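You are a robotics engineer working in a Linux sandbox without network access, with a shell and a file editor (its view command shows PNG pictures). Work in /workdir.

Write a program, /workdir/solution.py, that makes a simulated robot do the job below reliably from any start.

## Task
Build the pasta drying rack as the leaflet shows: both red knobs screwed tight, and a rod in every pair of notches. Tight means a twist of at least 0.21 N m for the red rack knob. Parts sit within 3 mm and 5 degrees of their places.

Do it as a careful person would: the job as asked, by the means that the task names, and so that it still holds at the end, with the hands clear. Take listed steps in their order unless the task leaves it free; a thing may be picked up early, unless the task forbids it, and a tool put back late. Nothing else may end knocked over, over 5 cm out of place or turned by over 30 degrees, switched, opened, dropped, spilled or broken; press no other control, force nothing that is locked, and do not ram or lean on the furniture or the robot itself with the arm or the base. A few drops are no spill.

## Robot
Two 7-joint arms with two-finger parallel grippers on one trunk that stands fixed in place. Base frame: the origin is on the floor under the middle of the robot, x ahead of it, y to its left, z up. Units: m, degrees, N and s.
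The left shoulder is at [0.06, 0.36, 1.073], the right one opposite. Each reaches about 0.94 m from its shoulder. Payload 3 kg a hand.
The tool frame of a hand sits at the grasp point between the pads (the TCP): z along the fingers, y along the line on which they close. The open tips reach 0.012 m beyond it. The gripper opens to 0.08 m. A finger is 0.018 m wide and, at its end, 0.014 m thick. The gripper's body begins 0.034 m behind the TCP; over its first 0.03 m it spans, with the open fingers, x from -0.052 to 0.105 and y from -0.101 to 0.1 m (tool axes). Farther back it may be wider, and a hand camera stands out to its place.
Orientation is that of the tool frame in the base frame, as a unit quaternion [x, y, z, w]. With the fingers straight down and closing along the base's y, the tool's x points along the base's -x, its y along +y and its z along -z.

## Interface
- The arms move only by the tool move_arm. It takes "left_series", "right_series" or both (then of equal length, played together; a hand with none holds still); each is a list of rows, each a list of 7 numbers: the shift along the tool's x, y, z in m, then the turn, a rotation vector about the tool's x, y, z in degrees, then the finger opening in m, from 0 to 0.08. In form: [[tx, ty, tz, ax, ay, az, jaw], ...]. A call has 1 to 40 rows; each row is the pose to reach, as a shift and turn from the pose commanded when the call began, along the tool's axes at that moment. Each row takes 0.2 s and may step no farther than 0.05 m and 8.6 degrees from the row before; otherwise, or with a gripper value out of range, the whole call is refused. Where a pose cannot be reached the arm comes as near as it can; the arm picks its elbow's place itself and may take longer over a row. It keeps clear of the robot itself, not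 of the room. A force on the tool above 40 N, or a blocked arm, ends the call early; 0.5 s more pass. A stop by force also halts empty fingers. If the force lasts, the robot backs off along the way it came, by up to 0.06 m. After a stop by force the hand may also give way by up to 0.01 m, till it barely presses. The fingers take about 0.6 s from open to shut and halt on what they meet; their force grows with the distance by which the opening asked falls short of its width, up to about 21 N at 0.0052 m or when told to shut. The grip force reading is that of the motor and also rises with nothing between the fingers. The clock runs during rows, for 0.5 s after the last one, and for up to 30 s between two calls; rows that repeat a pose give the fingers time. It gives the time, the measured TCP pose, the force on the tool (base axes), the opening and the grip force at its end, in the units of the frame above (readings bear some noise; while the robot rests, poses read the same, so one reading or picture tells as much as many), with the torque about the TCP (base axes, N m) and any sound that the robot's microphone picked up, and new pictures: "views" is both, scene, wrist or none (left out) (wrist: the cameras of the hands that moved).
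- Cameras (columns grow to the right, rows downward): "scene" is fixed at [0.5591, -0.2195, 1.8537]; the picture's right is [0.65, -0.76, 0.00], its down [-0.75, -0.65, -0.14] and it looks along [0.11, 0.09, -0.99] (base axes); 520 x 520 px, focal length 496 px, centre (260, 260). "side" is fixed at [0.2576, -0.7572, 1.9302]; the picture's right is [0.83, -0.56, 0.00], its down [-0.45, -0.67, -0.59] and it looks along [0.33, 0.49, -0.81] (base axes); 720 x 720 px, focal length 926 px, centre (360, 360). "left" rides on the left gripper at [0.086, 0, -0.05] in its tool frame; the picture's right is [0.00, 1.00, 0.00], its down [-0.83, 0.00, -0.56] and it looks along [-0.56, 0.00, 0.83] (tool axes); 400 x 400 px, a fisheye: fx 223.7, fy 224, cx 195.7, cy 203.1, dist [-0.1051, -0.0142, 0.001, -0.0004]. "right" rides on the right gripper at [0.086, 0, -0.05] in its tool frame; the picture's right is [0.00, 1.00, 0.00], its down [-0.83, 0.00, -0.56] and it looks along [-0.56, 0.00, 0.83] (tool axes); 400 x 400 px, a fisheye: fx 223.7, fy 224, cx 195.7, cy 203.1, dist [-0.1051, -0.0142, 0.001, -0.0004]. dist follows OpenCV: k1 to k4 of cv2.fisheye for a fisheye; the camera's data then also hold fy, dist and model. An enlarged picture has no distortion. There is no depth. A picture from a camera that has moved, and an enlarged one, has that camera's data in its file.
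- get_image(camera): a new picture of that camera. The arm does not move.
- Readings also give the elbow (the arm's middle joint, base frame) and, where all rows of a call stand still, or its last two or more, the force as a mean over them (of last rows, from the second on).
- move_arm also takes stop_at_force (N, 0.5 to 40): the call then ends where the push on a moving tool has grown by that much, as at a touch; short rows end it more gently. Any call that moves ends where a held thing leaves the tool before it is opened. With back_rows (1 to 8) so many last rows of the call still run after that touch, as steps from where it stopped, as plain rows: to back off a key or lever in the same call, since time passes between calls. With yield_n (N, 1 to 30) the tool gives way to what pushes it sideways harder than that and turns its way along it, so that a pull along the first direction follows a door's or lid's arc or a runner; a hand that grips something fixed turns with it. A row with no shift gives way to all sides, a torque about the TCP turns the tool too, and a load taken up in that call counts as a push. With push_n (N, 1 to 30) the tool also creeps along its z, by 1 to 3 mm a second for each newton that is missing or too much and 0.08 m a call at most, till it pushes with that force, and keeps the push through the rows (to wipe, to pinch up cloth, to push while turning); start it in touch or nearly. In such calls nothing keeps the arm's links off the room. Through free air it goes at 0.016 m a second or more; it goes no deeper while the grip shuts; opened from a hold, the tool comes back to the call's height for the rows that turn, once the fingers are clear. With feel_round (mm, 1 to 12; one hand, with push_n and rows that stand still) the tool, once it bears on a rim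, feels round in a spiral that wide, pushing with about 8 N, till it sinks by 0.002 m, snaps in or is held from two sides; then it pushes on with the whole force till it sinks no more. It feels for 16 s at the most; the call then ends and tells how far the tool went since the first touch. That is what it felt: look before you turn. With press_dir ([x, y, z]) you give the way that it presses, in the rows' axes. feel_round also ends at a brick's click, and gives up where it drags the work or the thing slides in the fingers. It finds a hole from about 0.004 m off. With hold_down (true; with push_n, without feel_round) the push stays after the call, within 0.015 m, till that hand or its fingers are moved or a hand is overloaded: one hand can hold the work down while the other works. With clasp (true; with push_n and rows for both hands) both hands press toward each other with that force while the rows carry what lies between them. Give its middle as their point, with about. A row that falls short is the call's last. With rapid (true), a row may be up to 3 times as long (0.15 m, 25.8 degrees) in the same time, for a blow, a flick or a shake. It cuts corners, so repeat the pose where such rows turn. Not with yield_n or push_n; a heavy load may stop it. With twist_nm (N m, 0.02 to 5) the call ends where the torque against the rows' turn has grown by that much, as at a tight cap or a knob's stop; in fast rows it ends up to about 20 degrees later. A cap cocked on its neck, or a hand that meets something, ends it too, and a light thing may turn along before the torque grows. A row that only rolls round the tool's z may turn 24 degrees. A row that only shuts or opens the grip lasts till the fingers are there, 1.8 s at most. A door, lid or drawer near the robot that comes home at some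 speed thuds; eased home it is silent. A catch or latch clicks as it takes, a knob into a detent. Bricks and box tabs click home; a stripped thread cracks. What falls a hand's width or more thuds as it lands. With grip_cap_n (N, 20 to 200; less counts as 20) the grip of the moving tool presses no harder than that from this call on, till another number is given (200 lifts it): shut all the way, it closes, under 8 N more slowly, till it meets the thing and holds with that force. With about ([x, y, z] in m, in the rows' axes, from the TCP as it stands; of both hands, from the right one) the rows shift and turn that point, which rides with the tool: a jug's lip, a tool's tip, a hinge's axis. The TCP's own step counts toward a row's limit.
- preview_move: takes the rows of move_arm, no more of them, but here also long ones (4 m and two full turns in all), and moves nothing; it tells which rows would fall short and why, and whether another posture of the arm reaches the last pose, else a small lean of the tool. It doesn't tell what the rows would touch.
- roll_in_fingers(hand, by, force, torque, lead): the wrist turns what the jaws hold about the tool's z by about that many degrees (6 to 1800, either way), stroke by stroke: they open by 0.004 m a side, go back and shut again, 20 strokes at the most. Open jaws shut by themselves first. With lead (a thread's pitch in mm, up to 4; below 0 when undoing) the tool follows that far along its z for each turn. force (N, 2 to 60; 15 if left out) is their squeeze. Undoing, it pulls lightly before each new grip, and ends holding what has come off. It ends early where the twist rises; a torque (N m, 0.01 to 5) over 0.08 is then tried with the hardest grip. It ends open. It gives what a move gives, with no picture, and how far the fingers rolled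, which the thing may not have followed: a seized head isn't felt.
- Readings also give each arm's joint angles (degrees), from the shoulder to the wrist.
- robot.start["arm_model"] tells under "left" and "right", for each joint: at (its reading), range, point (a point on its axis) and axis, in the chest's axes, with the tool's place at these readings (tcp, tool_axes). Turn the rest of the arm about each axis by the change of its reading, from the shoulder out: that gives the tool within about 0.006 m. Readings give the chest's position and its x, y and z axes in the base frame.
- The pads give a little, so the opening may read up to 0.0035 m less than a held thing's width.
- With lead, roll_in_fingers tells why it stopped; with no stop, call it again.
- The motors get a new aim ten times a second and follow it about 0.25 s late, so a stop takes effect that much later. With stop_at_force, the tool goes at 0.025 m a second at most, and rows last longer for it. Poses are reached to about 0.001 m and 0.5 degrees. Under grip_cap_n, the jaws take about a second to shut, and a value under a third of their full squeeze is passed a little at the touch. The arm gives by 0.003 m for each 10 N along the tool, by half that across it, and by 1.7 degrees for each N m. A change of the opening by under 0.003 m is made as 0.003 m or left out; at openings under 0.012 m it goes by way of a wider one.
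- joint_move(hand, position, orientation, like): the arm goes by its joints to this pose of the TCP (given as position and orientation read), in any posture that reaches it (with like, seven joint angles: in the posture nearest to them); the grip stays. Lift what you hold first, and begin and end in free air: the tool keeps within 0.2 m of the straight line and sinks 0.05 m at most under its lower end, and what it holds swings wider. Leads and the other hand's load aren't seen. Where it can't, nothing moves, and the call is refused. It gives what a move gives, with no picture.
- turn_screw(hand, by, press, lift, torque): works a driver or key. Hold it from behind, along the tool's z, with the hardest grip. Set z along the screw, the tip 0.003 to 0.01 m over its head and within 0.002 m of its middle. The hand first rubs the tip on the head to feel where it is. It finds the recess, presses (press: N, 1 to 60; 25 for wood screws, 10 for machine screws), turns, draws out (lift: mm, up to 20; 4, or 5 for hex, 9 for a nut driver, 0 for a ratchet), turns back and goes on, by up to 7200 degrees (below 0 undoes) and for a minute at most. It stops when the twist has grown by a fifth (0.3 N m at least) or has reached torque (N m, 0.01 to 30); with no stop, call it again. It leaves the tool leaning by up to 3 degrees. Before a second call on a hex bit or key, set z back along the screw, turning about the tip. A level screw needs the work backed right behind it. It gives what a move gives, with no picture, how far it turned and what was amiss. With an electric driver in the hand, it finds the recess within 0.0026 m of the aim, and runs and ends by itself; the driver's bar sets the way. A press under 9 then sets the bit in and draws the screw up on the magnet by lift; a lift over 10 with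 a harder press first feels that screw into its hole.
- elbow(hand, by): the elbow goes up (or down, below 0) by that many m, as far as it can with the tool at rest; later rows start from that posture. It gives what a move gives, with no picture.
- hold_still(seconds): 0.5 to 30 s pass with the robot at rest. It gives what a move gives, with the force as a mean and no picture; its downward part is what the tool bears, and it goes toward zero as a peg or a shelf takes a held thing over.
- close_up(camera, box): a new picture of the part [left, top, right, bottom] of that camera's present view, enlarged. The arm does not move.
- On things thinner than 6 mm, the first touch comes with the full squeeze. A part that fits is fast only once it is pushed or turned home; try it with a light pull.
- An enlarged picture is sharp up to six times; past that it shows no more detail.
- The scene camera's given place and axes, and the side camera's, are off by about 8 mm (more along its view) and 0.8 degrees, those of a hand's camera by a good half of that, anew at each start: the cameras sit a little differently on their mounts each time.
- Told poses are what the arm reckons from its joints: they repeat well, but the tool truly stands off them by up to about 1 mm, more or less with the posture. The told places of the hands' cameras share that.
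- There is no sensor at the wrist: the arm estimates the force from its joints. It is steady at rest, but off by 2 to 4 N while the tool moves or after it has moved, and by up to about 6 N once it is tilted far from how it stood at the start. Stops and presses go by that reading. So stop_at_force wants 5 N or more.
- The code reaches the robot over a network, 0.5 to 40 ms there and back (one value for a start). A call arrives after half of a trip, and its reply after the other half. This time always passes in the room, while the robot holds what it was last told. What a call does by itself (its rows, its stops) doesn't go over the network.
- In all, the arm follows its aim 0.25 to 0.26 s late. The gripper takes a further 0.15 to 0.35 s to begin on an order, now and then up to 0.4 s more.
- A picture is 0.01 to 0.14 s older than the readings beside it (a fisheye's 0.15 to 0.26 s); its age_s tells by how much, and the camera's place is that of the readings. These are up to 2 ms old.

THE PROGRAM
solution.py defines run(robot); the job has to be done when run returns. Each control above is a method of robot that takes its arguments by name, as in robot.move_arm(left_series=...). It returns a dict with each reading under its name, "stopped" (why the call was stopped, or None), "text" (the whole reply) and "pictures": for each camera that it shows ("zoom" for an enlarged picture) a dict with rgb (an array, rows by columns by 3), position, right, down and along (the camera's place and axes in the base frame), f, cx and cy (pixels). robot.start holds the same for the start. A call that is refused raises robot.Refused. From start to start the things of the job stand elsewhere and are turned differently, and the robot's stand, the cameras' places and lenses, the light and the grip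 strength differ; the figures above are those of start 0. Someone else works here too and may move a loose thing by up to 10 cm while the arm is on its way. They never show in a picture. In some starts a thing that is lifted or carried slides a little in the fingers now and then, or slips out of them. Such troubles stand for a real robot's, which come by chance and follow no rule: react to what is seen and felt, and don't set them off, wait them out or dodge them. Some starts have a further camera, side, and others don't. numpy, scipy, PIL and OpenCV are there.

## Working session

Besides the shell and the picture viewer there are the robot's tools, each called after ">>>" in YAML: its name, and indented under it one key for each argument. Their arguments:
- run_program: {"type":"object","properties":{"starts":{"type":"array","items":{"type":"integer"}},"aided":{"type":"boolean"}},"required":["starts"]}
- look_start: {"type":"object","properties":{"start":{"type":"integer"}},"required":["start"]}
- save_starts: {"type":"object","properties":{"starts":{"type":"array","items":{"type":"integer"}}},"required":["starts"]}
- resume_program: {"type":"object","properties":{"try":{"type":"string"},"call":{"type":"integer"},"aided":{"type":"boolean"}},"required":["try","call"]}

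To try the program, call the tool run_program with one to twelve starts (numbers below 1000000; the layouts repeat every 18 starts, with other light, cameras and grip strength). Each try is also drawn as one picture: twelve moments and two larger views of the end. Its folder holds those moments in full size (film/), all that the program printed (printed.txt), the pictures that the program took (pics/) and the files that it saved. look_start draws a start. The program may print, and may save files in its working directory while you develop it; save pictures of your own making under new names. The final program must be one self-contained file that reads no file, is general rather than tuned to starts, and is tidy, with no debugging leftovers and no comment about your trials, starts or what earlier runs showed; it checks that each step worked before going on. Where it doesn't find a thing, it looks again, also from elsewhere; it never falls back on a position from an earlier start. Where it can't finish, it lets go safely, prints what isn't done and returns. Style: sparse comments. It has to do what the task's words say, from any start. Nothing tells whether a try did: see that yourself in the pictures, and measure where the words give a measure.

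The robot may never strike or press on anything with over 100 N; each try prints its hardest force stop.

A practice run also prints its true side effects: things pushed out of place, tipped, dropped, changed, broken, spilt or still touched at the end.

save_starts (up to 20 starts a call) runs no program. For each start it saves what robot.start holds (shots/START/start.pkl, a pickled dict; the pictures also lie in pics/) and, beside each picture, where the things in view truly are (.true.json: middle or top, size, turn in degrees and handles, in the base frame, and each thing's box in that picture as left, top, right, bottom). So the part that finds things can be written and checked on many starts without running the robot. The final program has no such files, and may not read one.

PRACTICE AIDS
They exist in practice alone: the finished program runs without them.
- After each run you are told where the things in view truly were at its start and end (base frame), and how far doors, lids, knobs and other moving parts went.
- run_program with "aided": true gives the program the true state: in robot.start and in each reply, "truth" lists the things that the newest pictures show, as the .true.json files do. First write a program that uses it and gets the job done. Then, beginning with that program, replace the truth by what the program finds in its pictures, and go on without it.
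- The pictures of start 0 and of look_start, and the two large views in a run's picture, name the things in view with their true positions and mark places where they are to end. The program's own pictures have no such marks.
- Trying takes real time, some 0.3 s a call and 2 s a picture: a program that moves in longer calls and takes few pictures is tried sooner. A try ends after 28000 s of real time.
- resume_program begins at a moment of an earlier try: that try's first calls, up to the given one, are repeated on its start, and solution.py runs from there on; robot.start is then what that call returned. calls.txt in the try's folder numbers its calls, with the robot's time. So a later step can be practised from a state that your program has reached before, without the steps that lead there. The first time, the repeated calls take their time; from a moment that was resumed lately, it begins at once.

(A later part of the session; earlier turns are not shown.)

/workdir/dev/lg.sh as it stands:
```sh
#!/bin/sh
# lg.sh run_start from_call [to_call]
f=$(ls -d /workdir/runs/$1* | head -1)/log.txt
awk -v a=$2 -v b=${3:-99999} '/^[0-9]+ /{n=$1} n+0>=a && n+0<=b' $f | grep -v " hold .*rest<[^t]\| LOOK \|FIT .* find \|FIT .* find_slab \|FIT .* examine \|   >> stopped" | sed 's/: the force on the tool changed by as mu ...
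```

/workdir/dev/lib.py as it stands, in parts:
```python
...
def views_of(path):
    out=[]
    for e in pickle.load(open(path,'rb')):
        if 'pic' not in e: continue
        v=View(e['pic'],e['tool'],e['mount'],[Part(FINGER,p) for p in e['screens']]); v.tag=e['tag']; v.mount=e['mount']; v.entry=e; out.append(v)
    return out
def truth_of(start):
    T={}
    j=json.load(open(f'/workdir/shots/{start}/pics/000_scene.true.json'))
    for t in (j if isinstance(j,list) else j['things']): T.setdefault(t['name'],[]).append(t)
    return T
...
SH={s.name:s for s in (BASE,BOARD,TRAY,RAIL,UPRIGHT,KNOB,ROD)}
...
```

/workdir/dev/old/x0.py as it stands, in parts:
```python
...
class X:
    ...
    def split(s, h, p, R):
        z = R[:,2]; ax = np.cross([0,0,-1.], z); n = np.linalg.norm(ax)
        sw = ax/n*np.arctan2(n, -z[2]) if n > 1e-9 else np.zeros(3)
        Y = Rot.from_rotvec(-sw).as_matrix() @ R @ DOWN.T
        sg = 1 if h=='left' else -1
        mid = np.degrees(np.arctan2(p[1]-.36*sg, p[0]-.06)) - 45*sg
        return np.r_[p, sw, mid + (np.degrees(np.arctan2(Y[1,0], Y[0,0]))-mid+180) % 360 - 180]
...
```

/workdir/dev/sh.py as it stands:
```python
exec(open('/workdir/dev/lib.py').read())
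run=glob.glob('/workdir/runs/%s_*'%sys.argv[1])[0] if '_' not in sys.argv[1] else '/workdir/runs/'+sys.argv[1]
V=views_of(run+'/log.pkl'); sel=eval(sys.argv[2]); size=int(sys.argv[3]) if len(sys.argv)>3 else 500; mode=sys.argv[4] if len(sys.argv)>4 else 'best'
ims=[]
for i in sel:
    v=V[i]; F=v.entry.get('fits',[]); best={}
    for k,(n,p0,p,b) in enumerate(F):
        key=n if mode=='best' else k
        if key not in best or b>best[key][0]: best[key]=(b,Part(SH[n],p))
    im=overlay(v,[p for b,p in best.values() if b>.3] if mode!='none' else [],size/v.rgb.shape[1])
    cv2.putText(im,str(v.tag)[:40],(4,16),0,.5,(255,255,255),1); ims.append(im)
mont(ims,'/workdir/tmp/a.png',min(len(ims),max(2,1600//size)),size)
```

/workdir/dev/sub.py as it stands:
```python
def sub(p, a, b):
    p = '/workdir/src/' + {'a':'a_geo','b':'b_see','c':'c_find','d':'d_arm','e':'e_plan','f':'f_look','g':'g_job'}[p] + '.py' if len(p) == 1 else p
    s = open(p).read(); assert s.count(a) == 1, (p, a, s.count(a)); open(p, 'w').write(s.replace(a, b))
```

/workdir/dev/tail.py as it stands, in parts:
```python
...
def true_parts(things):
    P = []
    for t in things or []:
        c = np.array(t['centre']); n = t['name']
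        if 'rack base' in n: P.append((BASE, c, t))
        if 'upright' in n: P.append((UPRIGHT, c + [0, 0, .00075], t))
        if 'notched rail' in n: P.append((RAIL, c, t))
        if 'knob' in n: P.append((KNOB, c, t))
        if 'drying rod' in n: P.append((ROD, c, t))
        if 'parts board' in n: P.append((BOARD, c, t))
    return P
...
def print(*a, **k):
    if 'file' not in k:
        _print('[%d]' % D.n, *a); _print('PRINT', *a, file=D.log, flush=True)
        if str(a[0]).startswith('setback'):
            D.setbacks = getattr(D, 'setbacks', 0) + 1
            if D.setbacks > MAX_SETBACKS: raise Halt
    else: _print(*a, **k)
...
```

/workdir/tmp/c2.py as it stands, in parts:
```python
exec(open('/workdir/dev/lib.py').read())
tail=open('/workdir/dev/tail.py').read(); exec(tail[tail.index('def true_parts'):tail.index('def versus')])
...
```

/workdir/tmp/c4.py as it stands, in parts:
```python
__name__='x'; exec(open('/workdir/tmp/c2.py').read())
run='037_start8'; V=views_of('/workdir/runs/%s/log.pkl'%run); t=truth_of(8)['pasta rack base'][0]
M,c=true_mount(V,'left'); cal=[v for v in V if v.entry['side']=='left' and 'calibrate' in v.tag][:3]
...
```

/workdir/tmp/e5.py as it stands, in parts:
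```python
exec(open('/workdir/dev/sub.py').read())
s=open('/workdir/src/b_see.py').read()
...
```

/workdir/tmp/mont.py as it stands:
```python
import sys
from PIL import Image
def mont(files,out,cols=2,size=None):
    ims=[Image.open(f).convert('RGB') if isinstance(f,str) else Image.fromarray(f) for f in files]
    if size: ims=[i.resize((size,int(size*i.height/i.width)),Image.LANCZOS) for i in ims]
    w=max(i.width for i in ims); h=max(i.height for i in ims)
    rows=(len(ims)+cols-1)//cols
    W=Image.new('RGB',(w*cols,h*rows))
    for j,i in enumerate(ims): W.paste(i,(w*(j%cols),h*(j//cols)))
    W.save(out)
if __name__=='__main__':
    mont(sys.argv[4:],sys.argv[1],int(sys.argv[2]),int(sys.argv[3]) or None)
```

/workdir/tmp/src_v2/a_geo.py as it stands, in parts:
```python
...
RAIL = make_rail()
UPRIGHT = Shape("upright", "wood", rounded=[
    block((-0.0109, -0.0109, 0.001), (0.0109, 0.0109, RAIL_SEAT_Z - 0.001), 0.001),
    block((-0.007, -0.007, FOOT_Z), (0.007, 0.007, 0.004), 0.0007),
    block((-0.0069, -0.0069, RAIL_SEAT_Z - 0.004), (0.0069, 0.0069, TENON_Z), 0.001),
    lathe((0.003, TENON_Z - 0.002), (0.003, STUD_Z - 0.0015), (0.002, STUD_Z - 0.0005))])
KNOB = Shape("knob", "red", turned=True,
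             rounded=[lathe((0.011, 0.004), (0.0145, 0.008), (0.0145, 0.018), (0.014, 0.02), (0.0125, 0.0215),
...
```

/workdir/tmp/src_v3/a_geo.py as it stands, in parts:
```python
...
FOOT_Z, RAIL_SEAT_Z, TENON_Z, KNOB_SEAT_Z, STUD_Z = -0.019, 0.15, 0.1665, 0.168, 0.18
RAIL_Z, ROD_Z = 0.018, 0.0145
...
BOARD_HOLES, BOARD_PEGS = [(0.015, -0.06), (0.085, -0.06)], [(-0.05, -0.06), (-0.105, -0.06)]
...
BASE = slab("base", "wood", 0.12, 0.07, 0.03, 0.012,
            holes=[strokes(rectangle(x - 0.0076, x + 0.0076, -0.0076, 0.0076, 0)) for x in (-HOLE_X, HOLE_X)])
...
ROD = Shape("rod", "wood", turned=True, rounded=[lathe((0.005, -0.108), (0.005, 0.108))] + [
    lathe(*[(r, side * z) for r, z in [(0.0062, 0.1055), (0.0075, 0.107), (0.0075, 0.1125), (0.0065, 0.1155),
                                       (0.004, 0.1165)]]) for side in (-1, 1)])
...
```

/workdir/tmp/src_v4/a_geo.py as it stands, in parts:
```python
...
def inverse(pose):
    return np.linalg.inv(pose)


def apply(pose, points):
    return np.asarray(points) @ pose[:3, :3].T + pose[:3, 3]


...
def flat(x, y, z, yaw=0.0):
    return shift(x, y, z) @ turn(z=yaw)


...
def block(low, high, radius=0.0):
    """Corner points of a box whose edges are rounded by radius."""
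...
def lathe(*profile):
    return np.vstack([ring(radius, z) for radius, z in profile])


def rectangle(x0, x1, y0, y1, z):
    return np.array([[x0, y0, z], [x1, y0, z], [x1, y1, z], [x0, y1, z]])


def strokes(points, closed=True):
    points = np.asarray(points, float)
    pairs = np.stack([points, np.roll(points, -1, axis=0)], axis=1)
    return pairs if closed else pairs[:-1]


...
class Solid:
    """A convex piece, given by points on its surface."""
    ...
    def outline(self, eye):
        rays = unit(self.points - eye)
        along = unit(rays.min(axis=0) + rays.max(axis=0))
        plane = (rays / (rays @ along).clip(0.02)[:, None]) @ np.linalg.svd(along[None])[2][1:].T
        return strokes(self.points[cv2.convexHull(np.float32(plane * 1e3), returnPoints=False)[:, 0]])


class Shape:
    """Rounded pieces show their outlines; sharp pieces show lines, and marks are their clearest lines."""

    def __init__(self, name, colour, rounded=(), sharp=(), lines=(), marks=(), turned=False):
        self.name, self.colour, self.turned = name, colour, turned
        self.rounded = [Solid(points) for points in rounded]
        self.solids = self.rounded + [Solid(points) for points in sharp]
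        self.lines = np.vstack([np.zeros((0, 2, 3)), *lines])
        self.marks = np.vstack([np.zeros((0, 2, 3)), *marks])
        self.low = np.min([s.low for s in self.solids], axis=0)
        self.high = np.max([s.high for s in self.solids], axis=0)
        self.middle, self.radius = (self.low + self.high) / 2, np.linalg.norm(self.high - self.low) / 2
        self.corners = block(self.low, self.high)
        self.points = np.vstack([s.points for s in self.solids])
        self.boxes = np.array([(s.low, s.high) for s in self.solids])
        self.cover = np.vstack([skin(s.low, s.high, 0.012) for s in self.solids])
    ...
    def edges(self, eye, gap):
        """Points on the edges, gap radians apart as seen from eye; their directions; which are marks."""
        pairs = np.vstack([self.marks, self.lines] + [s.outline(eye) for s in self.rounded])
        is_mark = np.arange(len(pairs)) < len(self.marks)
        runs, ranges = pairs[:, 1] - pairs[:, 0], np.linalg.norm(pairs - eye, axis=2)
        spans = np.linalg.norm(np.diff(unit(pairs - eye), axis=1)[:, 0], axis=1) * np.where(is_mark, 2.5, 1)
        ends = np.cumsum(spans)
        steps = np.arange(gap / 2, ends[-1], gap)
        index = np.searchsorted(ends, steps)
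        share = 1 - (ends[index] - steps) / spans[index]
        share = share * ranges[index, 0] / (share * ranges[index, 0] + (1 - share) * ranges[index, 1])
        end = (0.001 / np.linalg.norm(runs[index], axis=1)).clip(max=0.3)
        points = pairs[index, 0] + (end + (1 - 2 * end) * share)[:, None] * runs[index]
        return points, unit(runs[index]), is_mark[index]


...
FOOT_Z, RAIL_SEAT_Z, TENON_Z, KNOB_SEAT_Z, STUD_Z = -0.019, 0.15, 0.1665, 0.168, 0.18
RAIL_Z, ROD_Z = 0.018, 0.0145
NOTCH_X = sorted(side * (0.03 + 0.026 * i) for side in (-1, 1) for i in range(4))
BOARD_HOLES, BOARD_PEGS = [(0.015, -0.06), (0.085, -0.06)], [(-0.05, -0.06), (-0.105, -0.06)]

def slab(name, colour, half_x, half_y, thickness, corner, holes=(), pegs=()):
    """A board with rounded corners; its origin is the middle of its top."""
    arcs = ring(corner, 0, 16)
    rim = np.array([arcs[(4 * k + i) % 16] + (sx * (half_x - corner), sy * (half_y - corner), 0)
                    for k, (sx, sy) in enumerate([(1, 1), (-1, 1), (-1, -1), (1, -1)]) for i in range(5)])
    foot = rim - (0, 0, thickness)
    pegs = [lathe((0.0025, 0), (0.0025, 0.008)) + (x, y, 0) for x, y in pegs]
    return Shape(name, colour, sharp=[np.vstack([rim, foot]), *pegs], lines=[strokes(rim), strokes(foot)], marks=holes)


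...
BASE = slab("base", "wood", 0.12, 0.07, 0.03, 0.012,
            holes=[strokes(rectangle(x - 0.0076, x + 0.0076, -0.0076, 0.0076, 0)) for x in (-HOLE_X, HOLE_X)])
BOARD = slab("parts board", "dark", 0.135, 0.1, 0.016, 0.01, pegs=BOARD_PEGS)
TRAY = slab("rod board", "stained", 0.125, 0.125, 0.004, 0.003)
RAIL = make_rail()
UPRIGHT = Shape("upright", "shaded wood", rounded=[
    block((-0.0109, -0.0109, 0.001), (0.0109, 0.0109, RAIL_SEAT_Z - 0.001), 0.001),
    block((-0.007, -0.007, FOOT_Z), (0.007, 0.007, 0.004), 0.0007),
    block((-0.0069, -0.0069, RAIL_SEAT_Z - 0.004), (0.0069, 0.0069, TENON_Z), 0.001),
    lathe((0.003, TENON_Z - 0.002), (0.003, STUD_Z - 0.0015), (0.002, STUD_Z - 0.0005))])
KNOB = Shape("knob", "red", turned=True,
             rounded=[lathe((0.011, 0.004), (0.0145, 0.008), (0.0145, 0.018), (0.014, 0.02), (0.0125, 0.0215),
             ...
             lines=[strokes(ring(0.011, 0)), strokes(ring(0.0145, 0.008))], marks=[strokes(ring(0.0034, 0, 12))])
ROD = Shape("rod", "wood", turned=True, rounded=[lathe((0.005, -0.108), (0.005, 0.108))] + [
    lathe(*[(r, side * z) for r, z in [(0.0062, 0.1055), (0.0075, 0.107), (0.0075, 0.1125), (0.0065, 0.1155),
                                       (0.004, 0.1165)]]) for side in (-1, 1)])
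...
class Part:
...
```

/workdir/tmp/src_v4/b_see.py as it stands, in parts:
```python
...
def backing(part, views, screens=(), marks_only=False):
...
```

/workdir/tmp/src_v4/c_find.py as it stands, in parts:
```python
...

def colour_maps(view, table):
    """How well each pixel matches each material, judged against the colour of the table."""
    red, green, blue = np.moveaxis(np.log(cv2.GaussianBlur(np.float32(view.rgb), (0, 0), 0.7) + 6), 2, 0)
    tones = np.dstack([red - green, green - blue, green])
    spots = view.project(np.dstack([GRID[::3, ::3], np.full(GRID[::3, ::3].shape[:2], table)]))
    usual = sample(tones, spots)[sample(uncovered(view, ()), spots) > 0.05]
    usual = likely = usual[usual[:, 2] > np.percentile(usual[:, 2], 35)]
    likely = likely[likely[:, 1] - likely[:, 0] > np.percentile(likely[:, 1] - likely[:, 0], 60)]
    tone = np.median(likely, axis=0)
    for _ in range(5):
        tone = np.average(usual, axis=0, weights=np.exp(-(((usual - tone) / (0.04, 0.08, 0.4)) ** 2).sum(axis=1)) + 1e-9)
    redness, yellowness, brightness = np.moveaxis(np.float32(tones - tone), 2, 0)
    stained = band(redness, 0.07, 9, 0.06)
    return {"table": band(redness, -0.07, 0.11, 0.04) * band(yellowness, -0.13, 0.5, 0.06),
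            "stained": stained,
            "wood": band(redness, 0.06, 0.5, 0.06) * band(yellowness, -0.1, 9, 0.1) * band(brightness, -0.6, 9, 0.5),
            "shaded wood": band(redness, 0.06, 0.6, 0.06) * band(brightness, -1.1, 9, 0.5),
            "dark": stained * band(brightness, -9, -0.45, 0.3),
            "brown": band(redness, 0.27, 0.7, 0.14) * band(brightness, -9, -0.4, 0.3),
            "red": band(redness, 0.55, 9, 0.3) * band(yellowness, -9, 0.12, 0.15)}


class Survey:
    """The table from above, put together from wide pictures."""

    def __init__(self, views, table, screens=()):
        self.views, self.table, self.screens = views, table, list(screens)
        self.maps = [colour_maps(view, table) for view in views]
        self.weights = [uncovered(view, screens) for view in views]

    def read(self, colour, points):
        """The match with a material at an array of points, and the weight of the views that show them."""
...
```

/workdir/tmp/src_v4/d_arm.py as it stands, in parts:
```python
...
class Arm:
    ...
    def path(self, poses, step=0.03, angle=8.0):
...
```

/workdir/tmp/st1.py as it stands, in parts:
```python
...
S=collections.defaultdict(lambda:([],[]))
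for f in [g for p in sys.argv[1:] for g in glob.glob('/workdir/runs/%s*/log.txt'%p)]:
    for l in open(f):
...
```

View /workdir/tmp/a.png

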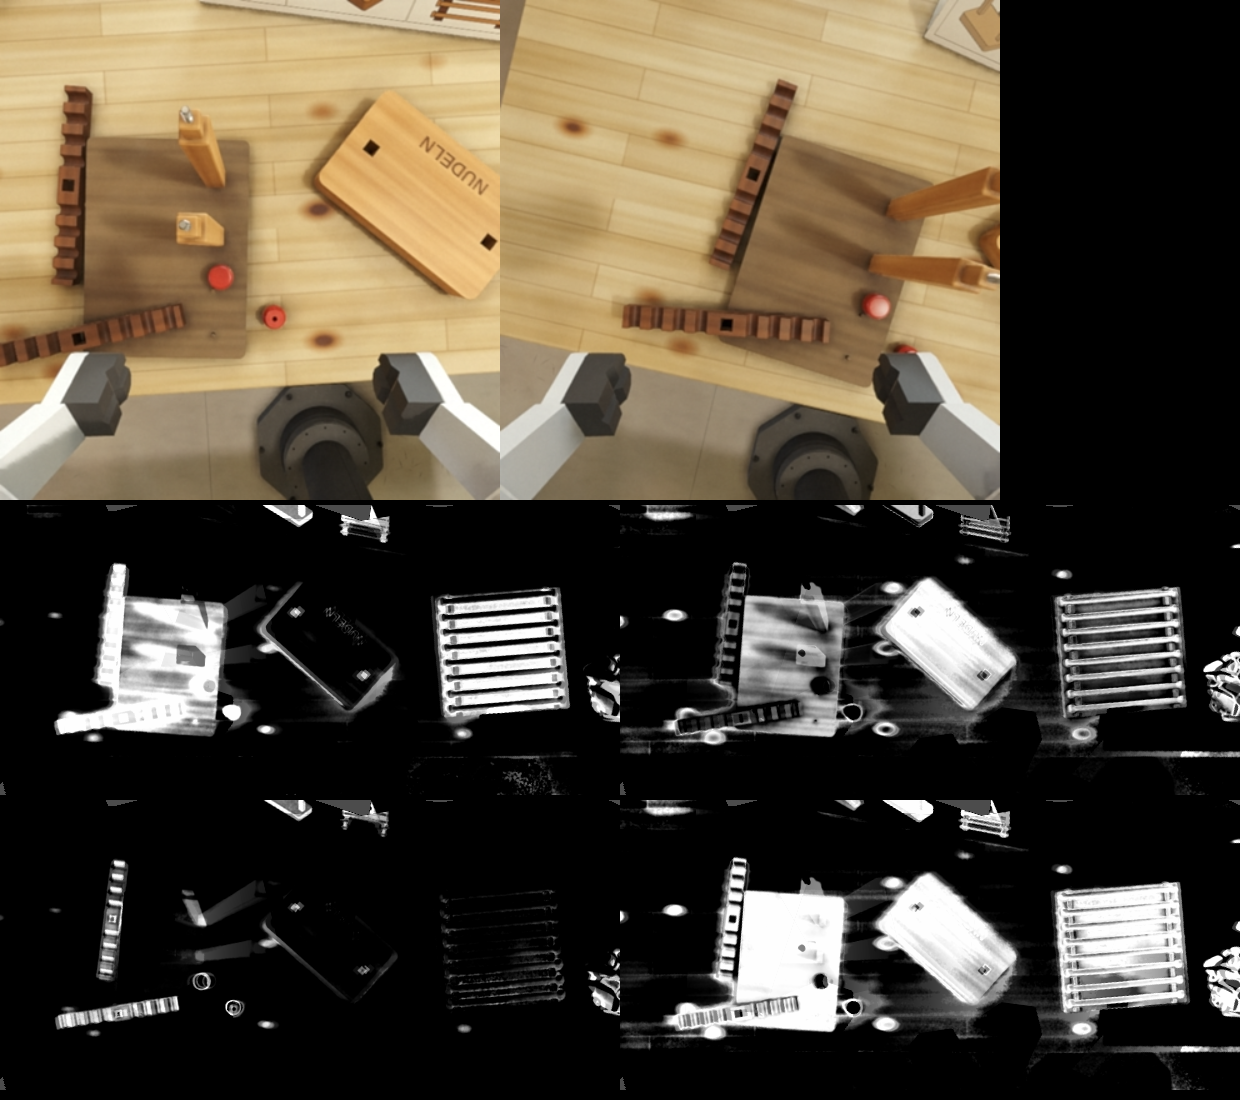

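```bash
cd /workdir; cat > tmp/tones.py <<'E'
exec(open('/workdir/dev/lib.py').read())
import re
src=open('/workdir/src/c_find.py').read()
s=src[src.index('def colour_maps'):src.index('class Survey')].replace('    return {"table"','    return {"r":redness,"y":yellowness,"b":brightness,"table"')
exec(s)
for run in sorted(glob.glob('/workdir/runs/0[123]*')):
    if not os.path.exists(run+'/log.pkl') or not os.path.exists(run+'/log.txt'): continue
    try: V=views_of(run+'/log.pkl')
    except Exception as e: continue
    if len(V)<7 or 'sweep' not in V[0].tag: continue
    L=open(run+'/log.txt').read()
    if '\n1 t' not in '\n'+L[:400]: continue
    T=truth_of(int(run.split('start')[1])); S=Survey(V[:7],.74)
    def tone(P): return ' '.join('%5.2f'%np.median(S.read(c,np.array(P,float)[None])[0]) for c in 'ryb')
    g=np.stack(np.meshgrid(np.linspace(-1,1,9),np.linspace(-1,1,9),[0]),-1).reshape(-1,3)
    b=T['pasta rack base'][0]; base=apply(flat(*b['centre'][:2],.77,b['yaw']),g*.05)
    up=np.mean([u['centre'] for u in next(v for k,v in T.items() if 'upright' in k)],0)
    board=g*(.08,.03,0)+(up[0]-.05,up[1]+.03,.756)
    rods=[np.add(r['centre'],(0,0,.004)) for r in T['drying rod']]
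    tray=[(r['centre'][0]+.015,r['centre'][1],.744) for r in T['drying rod']]
    print(run[14:].ljust(12),'base',tone(base),'| rod',tone(rods),'| board',tone(board),'| tray',tone(tray))
E
python tmp/tones.py
```

```text
025_start11  base  0.16  0.19 -0.14 | rod  0.10  0.12  0.03 | board  0.12 -0.05 -0.87 | tray  0.10 -0.06 -1.01
029_start11  base  0.16  0.19 -0.14 | rod  0.10  0.12  0.01 | board  0.12 -0.06 -0.86 | tray  0.10 -0.05 -1.00
030_start11  base  0.16  0.19 -0.14 | rod  0.10  0.13  0.00 | board  0.12 -0.05 -0.87 | tray  0.10 -0.05 -1.02
033_start11  base  0.16  0.19 -0.14 | rod  0.10  0.13  0.04 | board  0.12 -0.05 -0.87 | tray  0.10 -0.05 -0.98
033_start5   base  0.12  0.18 -0.10 | rod  0.11  0.15 -0.09 | board  0.14  0.04 -0.63 | tray  0.15  0.07 -0.81
036_start11  base  0.16  0.19 -0.14 | rod  0.09  0.09  0.03 | board  0.12 -0.05 -0.86 | tray  0.10 -0.05 -0.98
036_start5   base  0.12  0.18 -0.09 | rod  0.10  0.15 -0.06 | board  0.13  0.04 -0.63 | tray  0.15  0.06 -0.81
037_start12  base  0.14  0.16 -0.09 | rod  0.10  0.10 -0.02 | board  0.12 -0.04 -0.79 | tray  0.12 -0.04 -0.95
037_start15  base  0.15  0.20 -0.09 | rod  0.10  0.11 -0.02 | board  0.12 -0.03 -0.76 | tray  0.11 -0.03 -0.86
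037_start8   base  0.15  0.17 -0.10 | rod  0.09  0.10  0.00 | board  0.14 -0.01 -0.76 | tray  0.11 -0.02 -0.84
037_start9   base  0.11  0.18 -0.08 | rod  0.09  0.12 -0.03 | board  0.14  0.07 -0.59 | tray  0.14  0.07 -0.73
```

```bash
cd /workdir; python - <<'E'
exec(open('/workdir/dev/sub.py').read())
sub('a','''    """Rounded pieces show their outlines; sharp pieces show lines, and marks are their clearest lines."""

    def __init__(self, name, colour, rounded=(), sharp=(), lines=(), marks=(), turned=False):
        self.name, self.colour, self.turned = name, colour, turned
        self.rounded = [Solid(points) for points in rounded]
        self.solids = self.rounded + [Solid(points) for points in sharp]
''','''    """Rounded pieces and ends show their outlines, sharp pieces show lines; marks and ends tell most."""

    def __init__(self, name, colour, rounded=(), ends=(), sharp=(), lines=(), marks=(), turned=False):
        self.name, self.colour, self.turned = name, colour, turned
        self.rounded, self.ends = [Solid(points) for points in rounded], [Solid(points) for points in ends]
        self.solids = self.rounded + self.ends + [Solid(points) for points in sharp]
''')
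sub('a','''        pairs = np.vstack([self.marks, self.lines] + [s.outline(eye) for s in self.rounded])
        is_mark = np.arange(len(pairs)) < len(self.marks)
''','''        marks = np.vstack([self.marks] + [s.outline(eye) for s in self.ends])
        pairs = np.vstack([marks, self.lines] + [s.outline(eye) for s in self.rounded])
        is_mark = np.arange(len(pairs)) < len(marks)
''')
sub('a','''def slab(name, colour, half_x, half_y, thickness, corner, holes=(), pegs=()):''','''def slab(name, colour, half_x, half_y, thickness, corner, marks=(), pieces=(), lines=()):''')
sub('a','''    pegs = [lathe((0.0025, 0), (0.0025, 0.008)) + (x, y, 0) for x, y in pegs]
    return Shape(name, colour, sharp=[np.vstack([rim, foot]), *pegs], lines=[strokes(rim), strokes(foot)], marks=holes)
''','''    return Shape(name, colour, sharp=[np.vstack([rim, foot]), *pieces], lines=[strokes(rim), strokes(foot), *lines],
                 marks=marks)
''')
sub('a','''            holes=[strokes(rectangle(x - 0.0076''','''            marks=[strokes(rectangle(x - 0.0076''')
sub('a','''BOARD = slab("parts board", "dark", 0.135, 0.1, 0.016, 0.01, pegs=BOARD_PEGS)
TRAY = slab("rod board", "stained", 0.125, 0.125, 0.004, 0.003)
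''','''BOARD = slab("parts board", "dark", 0.135, 0.1, 0.016, 0.01,
             pieces=[lathe((0.0025, 0), (0.0025, 0.008)) + (x, y, 0) for x, y in BOARD_PEGS])
TRAY = slab("rod board", "stained", 0.125, 0.125, 0.004, 0.003,
            pieces=[block((-0.125, y - 0.006, 0), (0.125, y + 0.006, 0.0198)) for y in (-RIB_Y, RIB_Y)],
            lines=[strokes(rectangle(x - 0.008, x + 0.008, y - 0.006, y + 0.006, 0.02))
                   for x in 0.03 * np.arange(-3, 4) for y in (-RIB_Y, RIB_Y)])
''')
sub('a','''RAIL_Z, ROD_Z = 0.018, 0.0145
''','''RAIL_Z, ROD_Z, RIB_Y = 0.018, 0.0145, 0.0975
''')
sub('a','''UPRIGHT = Shape("upright", "shaded wood", rounded=[
    block((-0.0109, -0.0109, 0.001), (0.0109, 0.0109, RAIL_SEAT_Z - 0.001), 0.001),
    block((-0.007, -0.007, FOOT_Z), (0.007, 0.007, 0.004), 0.0007),
    block((-0.0069, -0.0069, RAIL_SEAT_Z - 0.004), (0.0069, 0.0069, TENON_Z), 0.001),
    lathe((0.003, TENON_Z - 0.002), (0.003, STUD_Z - 0.0015), (0.002, STUD_Z - 0.0005))])
''','''UPRIGHT = Shape("upright", "wood",
                rounded=[block((-0.0109, -0.0109, 0.001), (0.0109, 0.0109, RAIL_SEAT_Z - 0.001), 0.001),
                         lathe((0.003, TENON_Z - 0.002), (0.003, STUD_Z - 0.0015), (0.002, STUD_Z - 0.0005))],
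                ends=[block((-0.007, -0.007, FOOT_Z), (0.007, 0.007, 0.004), 0.0007),
                      block((-0.0069, -0.0069, RAIL_SEAT_Z - 0.004), (0.0069, 0.0069, TENON_Z), 0.001)])
''')
sub('a','''ROD = Shape("rod", "wood", turned=True, rounded=[lathe((0.005, -0.108), (0.005, 0.108))] + [
''','''ROD = Shape("rod", "wood", turned=True, rounded=[lathe((0.005, -0.108), (0.005, 0.108))], ends=[
''')
E
cat > tmp/b1.py <<'E'
exec(open('/workdir/dev/lib.py').read())
import collections
S=collections.defaultdict(list)
for run in ['036_start11','037_start8','037_start9','037_start12','037_start15']:
    V=views_of('/workdir/runs/%s/log.pkl'%run)
    for i,v in enumerate(V):
        who=v.tag.split()[1]
        if 'sweep' in who: continue
        for n,p0,p,b in v.entry.get('fits',[]):
            if n in('rod','upright') and b>.4:
                part=Part(SH[n],p)
                T=[np.linalg.norm(np.array(t['centre'])-part.middle) for t in v.entry['truth'] or [] if n in t['name'] and 'board' not in t['name']]
                sl=[Part(BASE,flat(*t['centre'][:2],.768,t['yaw'])) for t in v.entry['truth'] or [] if 'base' in t['name']]
                try: a=backing(part,[v],sl); m=backing(part,[v],sl,True)
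                except Setback: continue
                S[n,who[:26]].append((min(T,default=1)*1e3,b,a,m,i,run))
for k,L in sorted(S.items()):
    A=np.array([l[:4] for l in L]); g=A[A[:,0]<5.5]; print(k,len(g),'old',np.percentile(g[:,1],[0,20,50]).round(2) if len(g) else '', 'new',np.percentile(g[:,2],[0,20,50]).round(2) if len(g) else '','ends',np.percentile(g[:,3],[0,20,50]).round(2) if len(g) else '')
    for l in [l for l in L if l[0]>=5.5][:4]: print('      bad %.0fmm old %.2f new %.2f ends %.2f'%l[:4],l[4:])
E
python tmp/b1.py
```

```text
('rod', 'carry<set_rod') 45 old [0.8  0.85 0.91] new [0.82 0.85 0.9 ] ends [0. 0. 0.]
      bad 6mm old 0.90 new 0.86 ends 0.00 (86, '037_start15')
      bad 6mm old 0.84 new 0.86 ends 0.00 (87, '037_start15')
      bad 6mm old 0.83 new 0.80 ends 0.00 (87, '037_start15')
      bad 16mm old 0.69 new 0.69 ends 0.47 (104, '037_start15')
('rod', 'confirm<take') 16 old [0.91 0.94 0.97] new [0.88 0.9  0.93] ends [0.6  0.75 0.79]
      bad 9mm old 0.91 new 0.79 ends 0.37 (106, '037_start12')
      bad 18mm old 0.69 new 0.66 ends 0.30 (103, '037_start15')
('rod', 'rack_view<inspect_rack') 23 old [0.7  0.75 0.79] new [0.66 0.72 0.82] ends [0.74 0.78 0.83]
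      bad 10mm old 0.57 new 0.43 ends 0.23 (121, '037_start15')
('rod', 'rack_view<inspect_rack<rev') 11 old [0.75 0.78 0.84] new [0.73 0.76 0.81] ends [0.56 0.75 0.8 ]
      bad 28mm old 0.49 new 0.44 ends 0.00 (114, '037_start12')
('rod', 'rack_view<measure_rails<se') 23 old [0.66 0.82 0.86] new [0.71 0.82 0.86] ends [0.65 0.82 0.86]
      bad 12mm old 0.45 new 0.44 ends 0.43 (107, '037_start15')
('rod', 'set_rod') 21 old [0.81 0.88 0.92] new [0.62 0.84 0.91] ends [0.   0.   0.49]
      bad 6mm old 0.83 new 0.76 ends 0.73 (88, '037_start15')
      bad 15mm old 0.59 new 0.61 ends 0.48 (106, '037_start15')
      bad 7mm old 0.84 new 0.76 ends 0.52 (115, '037_start15')
('rod', 'take') 8 old [0.93 0.94 0.95] new [0.89 0.91 0.92] ends [0.66 0.73 0.79]
('rod', 'view_of<examine<review') 52 old [0.79 0.91 0.94] new [0.81 0.87 0.92] ends [0.63 0.76 0.82]
      bad 185mm old 0.46 new 0.46 ends 0.45 (38, '037_start8')
      bad 350mm old 0.46 new 0.43 ends 0.43 (39, '037_start8')
      bad 694mm old 0.41 new 0.37 ends 0.22 (40, '037_start8')
      bad 539mm old 0.57 new 0.49 ends 0.36 (70, '037_start8')
('rod', 'view_of<inspect_rack') 23 old [0.7  0.75 0.79] new [0.56 0.69 0.73] ends [0.4  0.7  0.76]
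      bad 10mm old 0.57 new 0.54 ends 0.40 (122, '037_start15')
('rod', 'view_of<inspect_rack<revie') 11 old [0.75 0.78 0.84] new [0.57 0.7  0.8 ] ends [0.62 0.7  0.77]
      bad 28mm old 0.49 new 0.50 ends 0.37 (115, '037_start12')
('upright', 'carry<set_rail') 7 old [0.79 0.83 0.84] new [0.48 0.49 0.56] ends [0.61 0.66 0.68]
('upright', 'carry<set_upright') 10 old [0.77 0.82 0.84] new [0.68 0.8  0.84] ends [0.5  0.85 0.91]
('upright', 'confirm<take') 8 old [0.69 0.75 0.8 ] new [0.7  0.74 0.78] ends [0.69 0.7  0.73]
      bad 133mm old 0.57 new 0.52 ends 0.59 (122, '037_start8')
('upright', 'confirm<take<set_aside') 0 old  new  ends 
      bad 440mm old 0.46 new 0.42 ends 0.24 (80, '037_start9')
('upright', 'rack_view<inspect_rack') 6 old [0.56 0.72 0.75] new [0.38 0.4  0.45] ends [0.22 0.22 0.33]
('upright', 'rack_view<inspect_rack<rev') 16 old [0.5  0.65 0.72] new [0.37 0.45 0.56] ends [0.28 0.38 0.47]
      bad 183mm old 0.42 new 0.42 ends 0.37 (86, '037_start8')
('upright', 'set_knob') 7 old [0.75 0.79 0.85] new [0.48 0.56 0.6 ] ends [0.49 0.53 0.6 ]
('upright', 'set_rail') 7 old [0.79 0.83 0.84] new [0.57 0.63 0.7 ] ends [0.59 0.67 0.77]
('upright', 'set_upright') 18 old [0.84 0.85 0.88] new [0.76 0.81 0.84] ends [0.7  0.76 0.8 ]
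('upright', 'take') 2 old [0.7  0.72 0.74] new [0.76 0.76 0.76] ends [0.73 0.74 0.76]
('upright', 'view_of<examine<review') 3 old [0.81 0.82 0.85] new [0.78 0.8  0.82] ends [0.75 0.75 0.76]
      bad 653mm old 0.71 new 0.57 ends 0.25 (46, '037_start8')
      bad 562mm old 0.68 new 0.57 ends 0.28 (64, '037_start8')
      bad 562mm old 0.69 new 0.57 ends 0.28 (88, '037_start8')
      bad 132mm old 0.58 new 0.48 ends 0.35 (120, '037_start8')
('upright', 'view_of<inspect_rack') 6 old [0.56 0.72 0.75] new [0.39 0.41 0.49] ends [0.19 0.2  0.37]
('upright', 'view_of<inspect_rack<revie') 16 old [0.5  0.65 0.72] new [0.45 0.52 0.63] ends [0.27 0.47 0.65]
      bad 183mm old 0.42 new 0.40 ends 0.55 (87, '037_start8')
```

```bash
cd /workdir; python dev/sh.py 037_start15 "[86,87,88,104,105,106]" 450 best; W=220 sh dev/lg.sh 037_start15 672 700 | sed 's/ q [-0-9 ]*$//; s/ T \[[^]]*\]//' | grep "FIT\|take\|SETB" | cut -c1-200
```

```text
   FIT base [102] rack_view 0.96 mid [0.6796 0.1255 0.7558] yaw-170.4 tilt0.0 moved [ 0.  -0.1  0.   0.  -0.   0.4] err [-1.4 -0.5  0.8] true yaw -171.0 tilt 0
   FIT rail [102] sight 0.86 mid [0.769  0.145  0.9299] yaw-78.4 tilt0.2 moved [ 0.6  4.4  0.1 -0.2 -0.1  2. ] err [-0.  -0.   0.9] true yaw -169.0 tilt 2
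   FIT rail [102] sight 0.86 mid [0.5904 0.1144 0.9299] yaw-81.6 tilt0.3 moved [-0.4  3.8  0.  -0.2  0.  -1.1] err [-0.6 -0.6  0.9] true yaw -171.0 tilt 1
675 t1152 R 12 tr<take  [ 0.7683 -0.131   0.8238] yaw95.8 sl0 F [0.5,-0.5,1.9] gap 0.0148 0.0
   FIT rod [103] confirm 0.69 mid [ 0.7694 -0.1678  0.7485] yaw94.8 tilt90.0 moved [-1.4 -0.4  0.  -0.   0.  -0.6] err [ -1.6   6.2 -16.5] true yaw 13.0 tilt 81
678 t1155 R 4 settle<take  [ 0.7664 -0.1339  0.7798] yaw94.5 sl0 F [-0.2,0.4,2.3] gap 0.0148 0.0
679 t1156 R 2 settle<take  [ 0.7663 -0.1331  0.7829] yaw94.9 sl0 F [-0.6,0.0,1.6] gap 0.0148 0.1
680 t1157 R 2 settle<take  [ 0.7665 -0.1331  0.7813] yaw94.8 sl0 F [-0.3,-0.1,1.7] gap 0.0148 0.2
681 t1159 R 6 take {'saf': 10} [ 0.7668 -0.1327  0.7531] yaw94.8 sl0 F [0.5,0.7,2.1] gap 0.0148 0.0
682 t1160 R 1 grip<take  [ 0.7667 -0.1327  0.7529] yaw94.8 sl0 F [1.0,1.3,1.5] gap 0.0098 41.1
683 t1161 R 4 take  [ 0.7665 -0.1324  0.7882] yaw94.8 sl0 F [0.9,0.2,2.0] gap 0.0098 41.6
   FIT rod [104] check_load 0.69 mid [0.6835 0.0996 0.9607] yaw11.2 tilt95.3 moved [0.  0.1 0.7 0.1 5.6 0.7] err [  4.5   6.6 -13.3] true yaw -74.0 tilt 82
   FIT rod [105] check_load 0.66 mid [0.6843 0.1004 0.9586] yaw9.6 tilt90.9 moved [ 0.1 -0.   0.6 -0.   0.9 -0.1] err [  6.3   6.4 -12.4] true yaw -78.0 tilt 87
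   FIT rod [105,106] check_load 0.59 mid [0.6844 0.1004 0.9587] yaw9.6 tilt90.8 moved [-0.  0. -0. -0. -0. -0.] err [  6.4   6.4 -12.3] true yaw -78.0 tilt 87
   FIT rail [105,106] check_target 0.81 mid [0.5899 0.1136 0.9285] yaw-81.5 tilt0.5 moved [-0.5 -0.7 -1.2 -0.2 -0.   0.1] err [-1.1 -1.4 -0.5] true yaw -171.0 tilt 1
   FIT base [107] rack_view 0.93 mid [0.6799 0.1253 0.7558] yaw-170.5 tilt0.0 moved [ 0.4 -0.2  0.   0.  -0.  -0.1] err [-1.1 -0.7  0.8] true yaw -171.0 tilt 0
   FIT rail [107] sight 0.80 mid [0.7691 0.1448 0.9299] yaw-78.4 tilt0.1 moved [ 0.4  4.6  0.  -0.1 -0.1  2.1] err [ 0.1 -1.2  0.9] true yaw -169.0 tilt 2
   FIT rail [107] sight 0.81 mid [0.5907 0.1143 0.9299] yaw-81.7 tilt0.2 moved [-0.5  3.8  0.  -0.2  0.1 -1.2] err [-0.3 -0.7  0.9] true yaw -171.0 tilt 1
   FIT rod [107] set_rod 0.45 mid [0.6843 0.1006 0.9354] yaw-171.3 tilt90.0 moved [-0.7  0.6 -0.   0.   0.  -1. ] err [ 7.3  5.6 -7.6] true yaw -77.0 tilt 89
700 t1187 R 14 tr<take  [ 0.8173 -0.2691  0.8362] yaw83.5 sl0 F [-1.3,0.4,4.6] gap 0.0151 0.1
```

View /workdir/tmp/a.png

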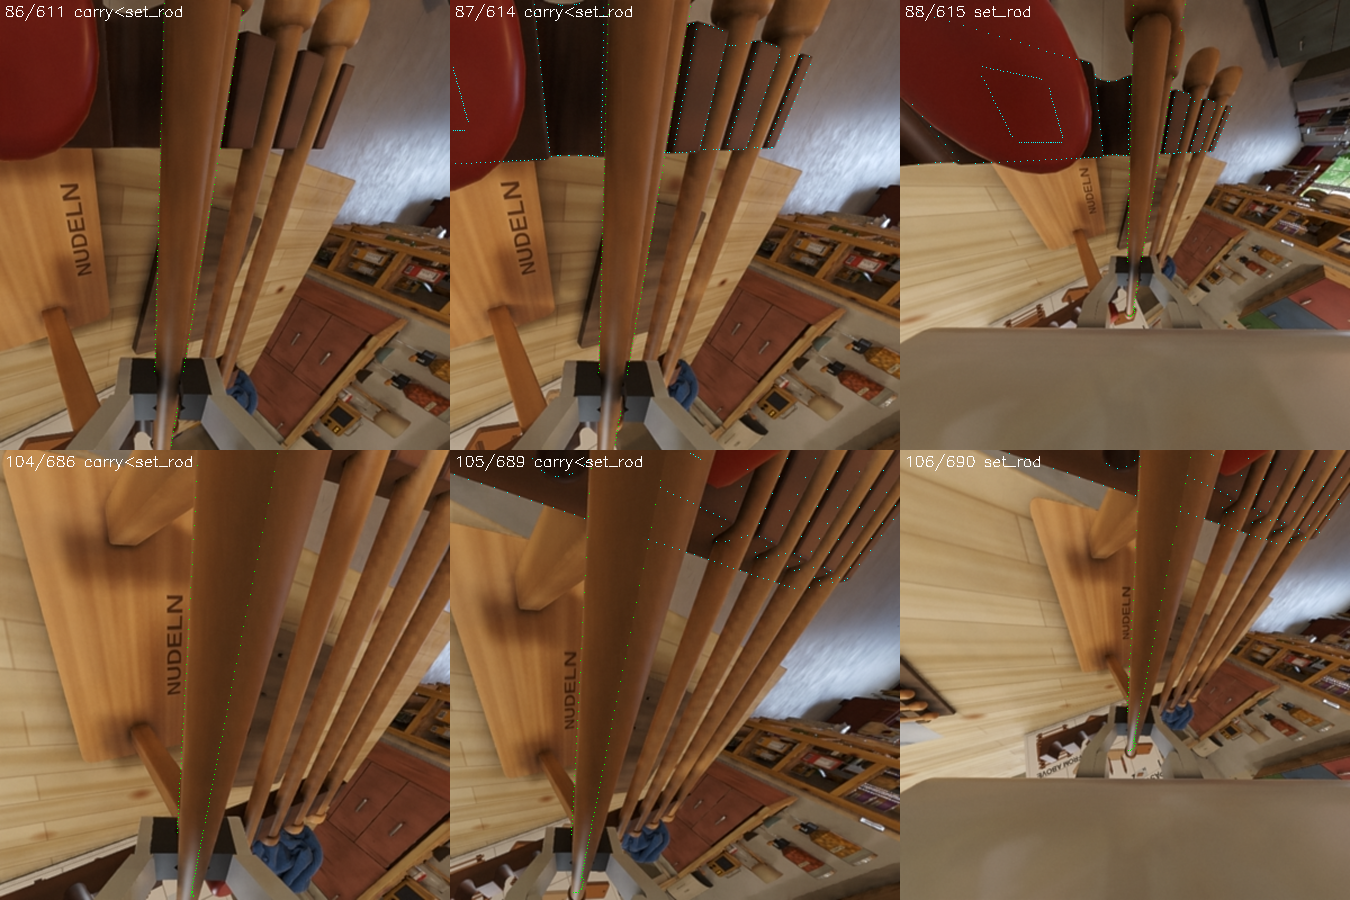

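```bash
cd /workdir; grep -n "def hand_pose" -A3 src/d_arm.py; python - <<'E'
exec(open('/workdir/dev/lib.py').read())
for run in ['036_start11','037_start12','037_start15']:
    V=views_of('/workdir/runs/%s/log.pkl'%run); o=[]
    for i,v in enumerate(V):
        if v.tag.split()[1]=='set_rod':
            for n,p0,p,b in v.entry.get('fits',[]):
                if n=='rod': o.append('%d:%.0f/%.2f'%(i,apply(inverse(v.tool),p[:3,3])[0]*1e3,backing(Part(ROD,p),[v],(),True)))
    print(run,*o)
E
```

```text
21:def hand_pose(point, yaw, lean=0.0, roll=0.0):
22-    """Fingers down at yaw; lean tips them away from the camera's side, roll about the camera's direction."""
23-    return flat(*point, yaw) @ turn(x=roll) @ turn(y=-lean) @ DOWN
24-
036_start11 52:35/0.00 56:35/0.00 61:35/0.72 66:35/0.00 70:35/0.00 74:35/0.00 78:35/0.00 82:0/0.49
037_start12 79:-30/0.88 83:-0/0.89 88:-0/0.71 92:35/0.98 96:35/0.99 100:35/0.98 104:35/0.00 119:35/1.00
037_start15 75:35/0.00 79:35/0.00 83:-0/0.80 88:0/0.73 106:35/0.48 110:35/0.77 115:0/0.52 119:35/0.00
```

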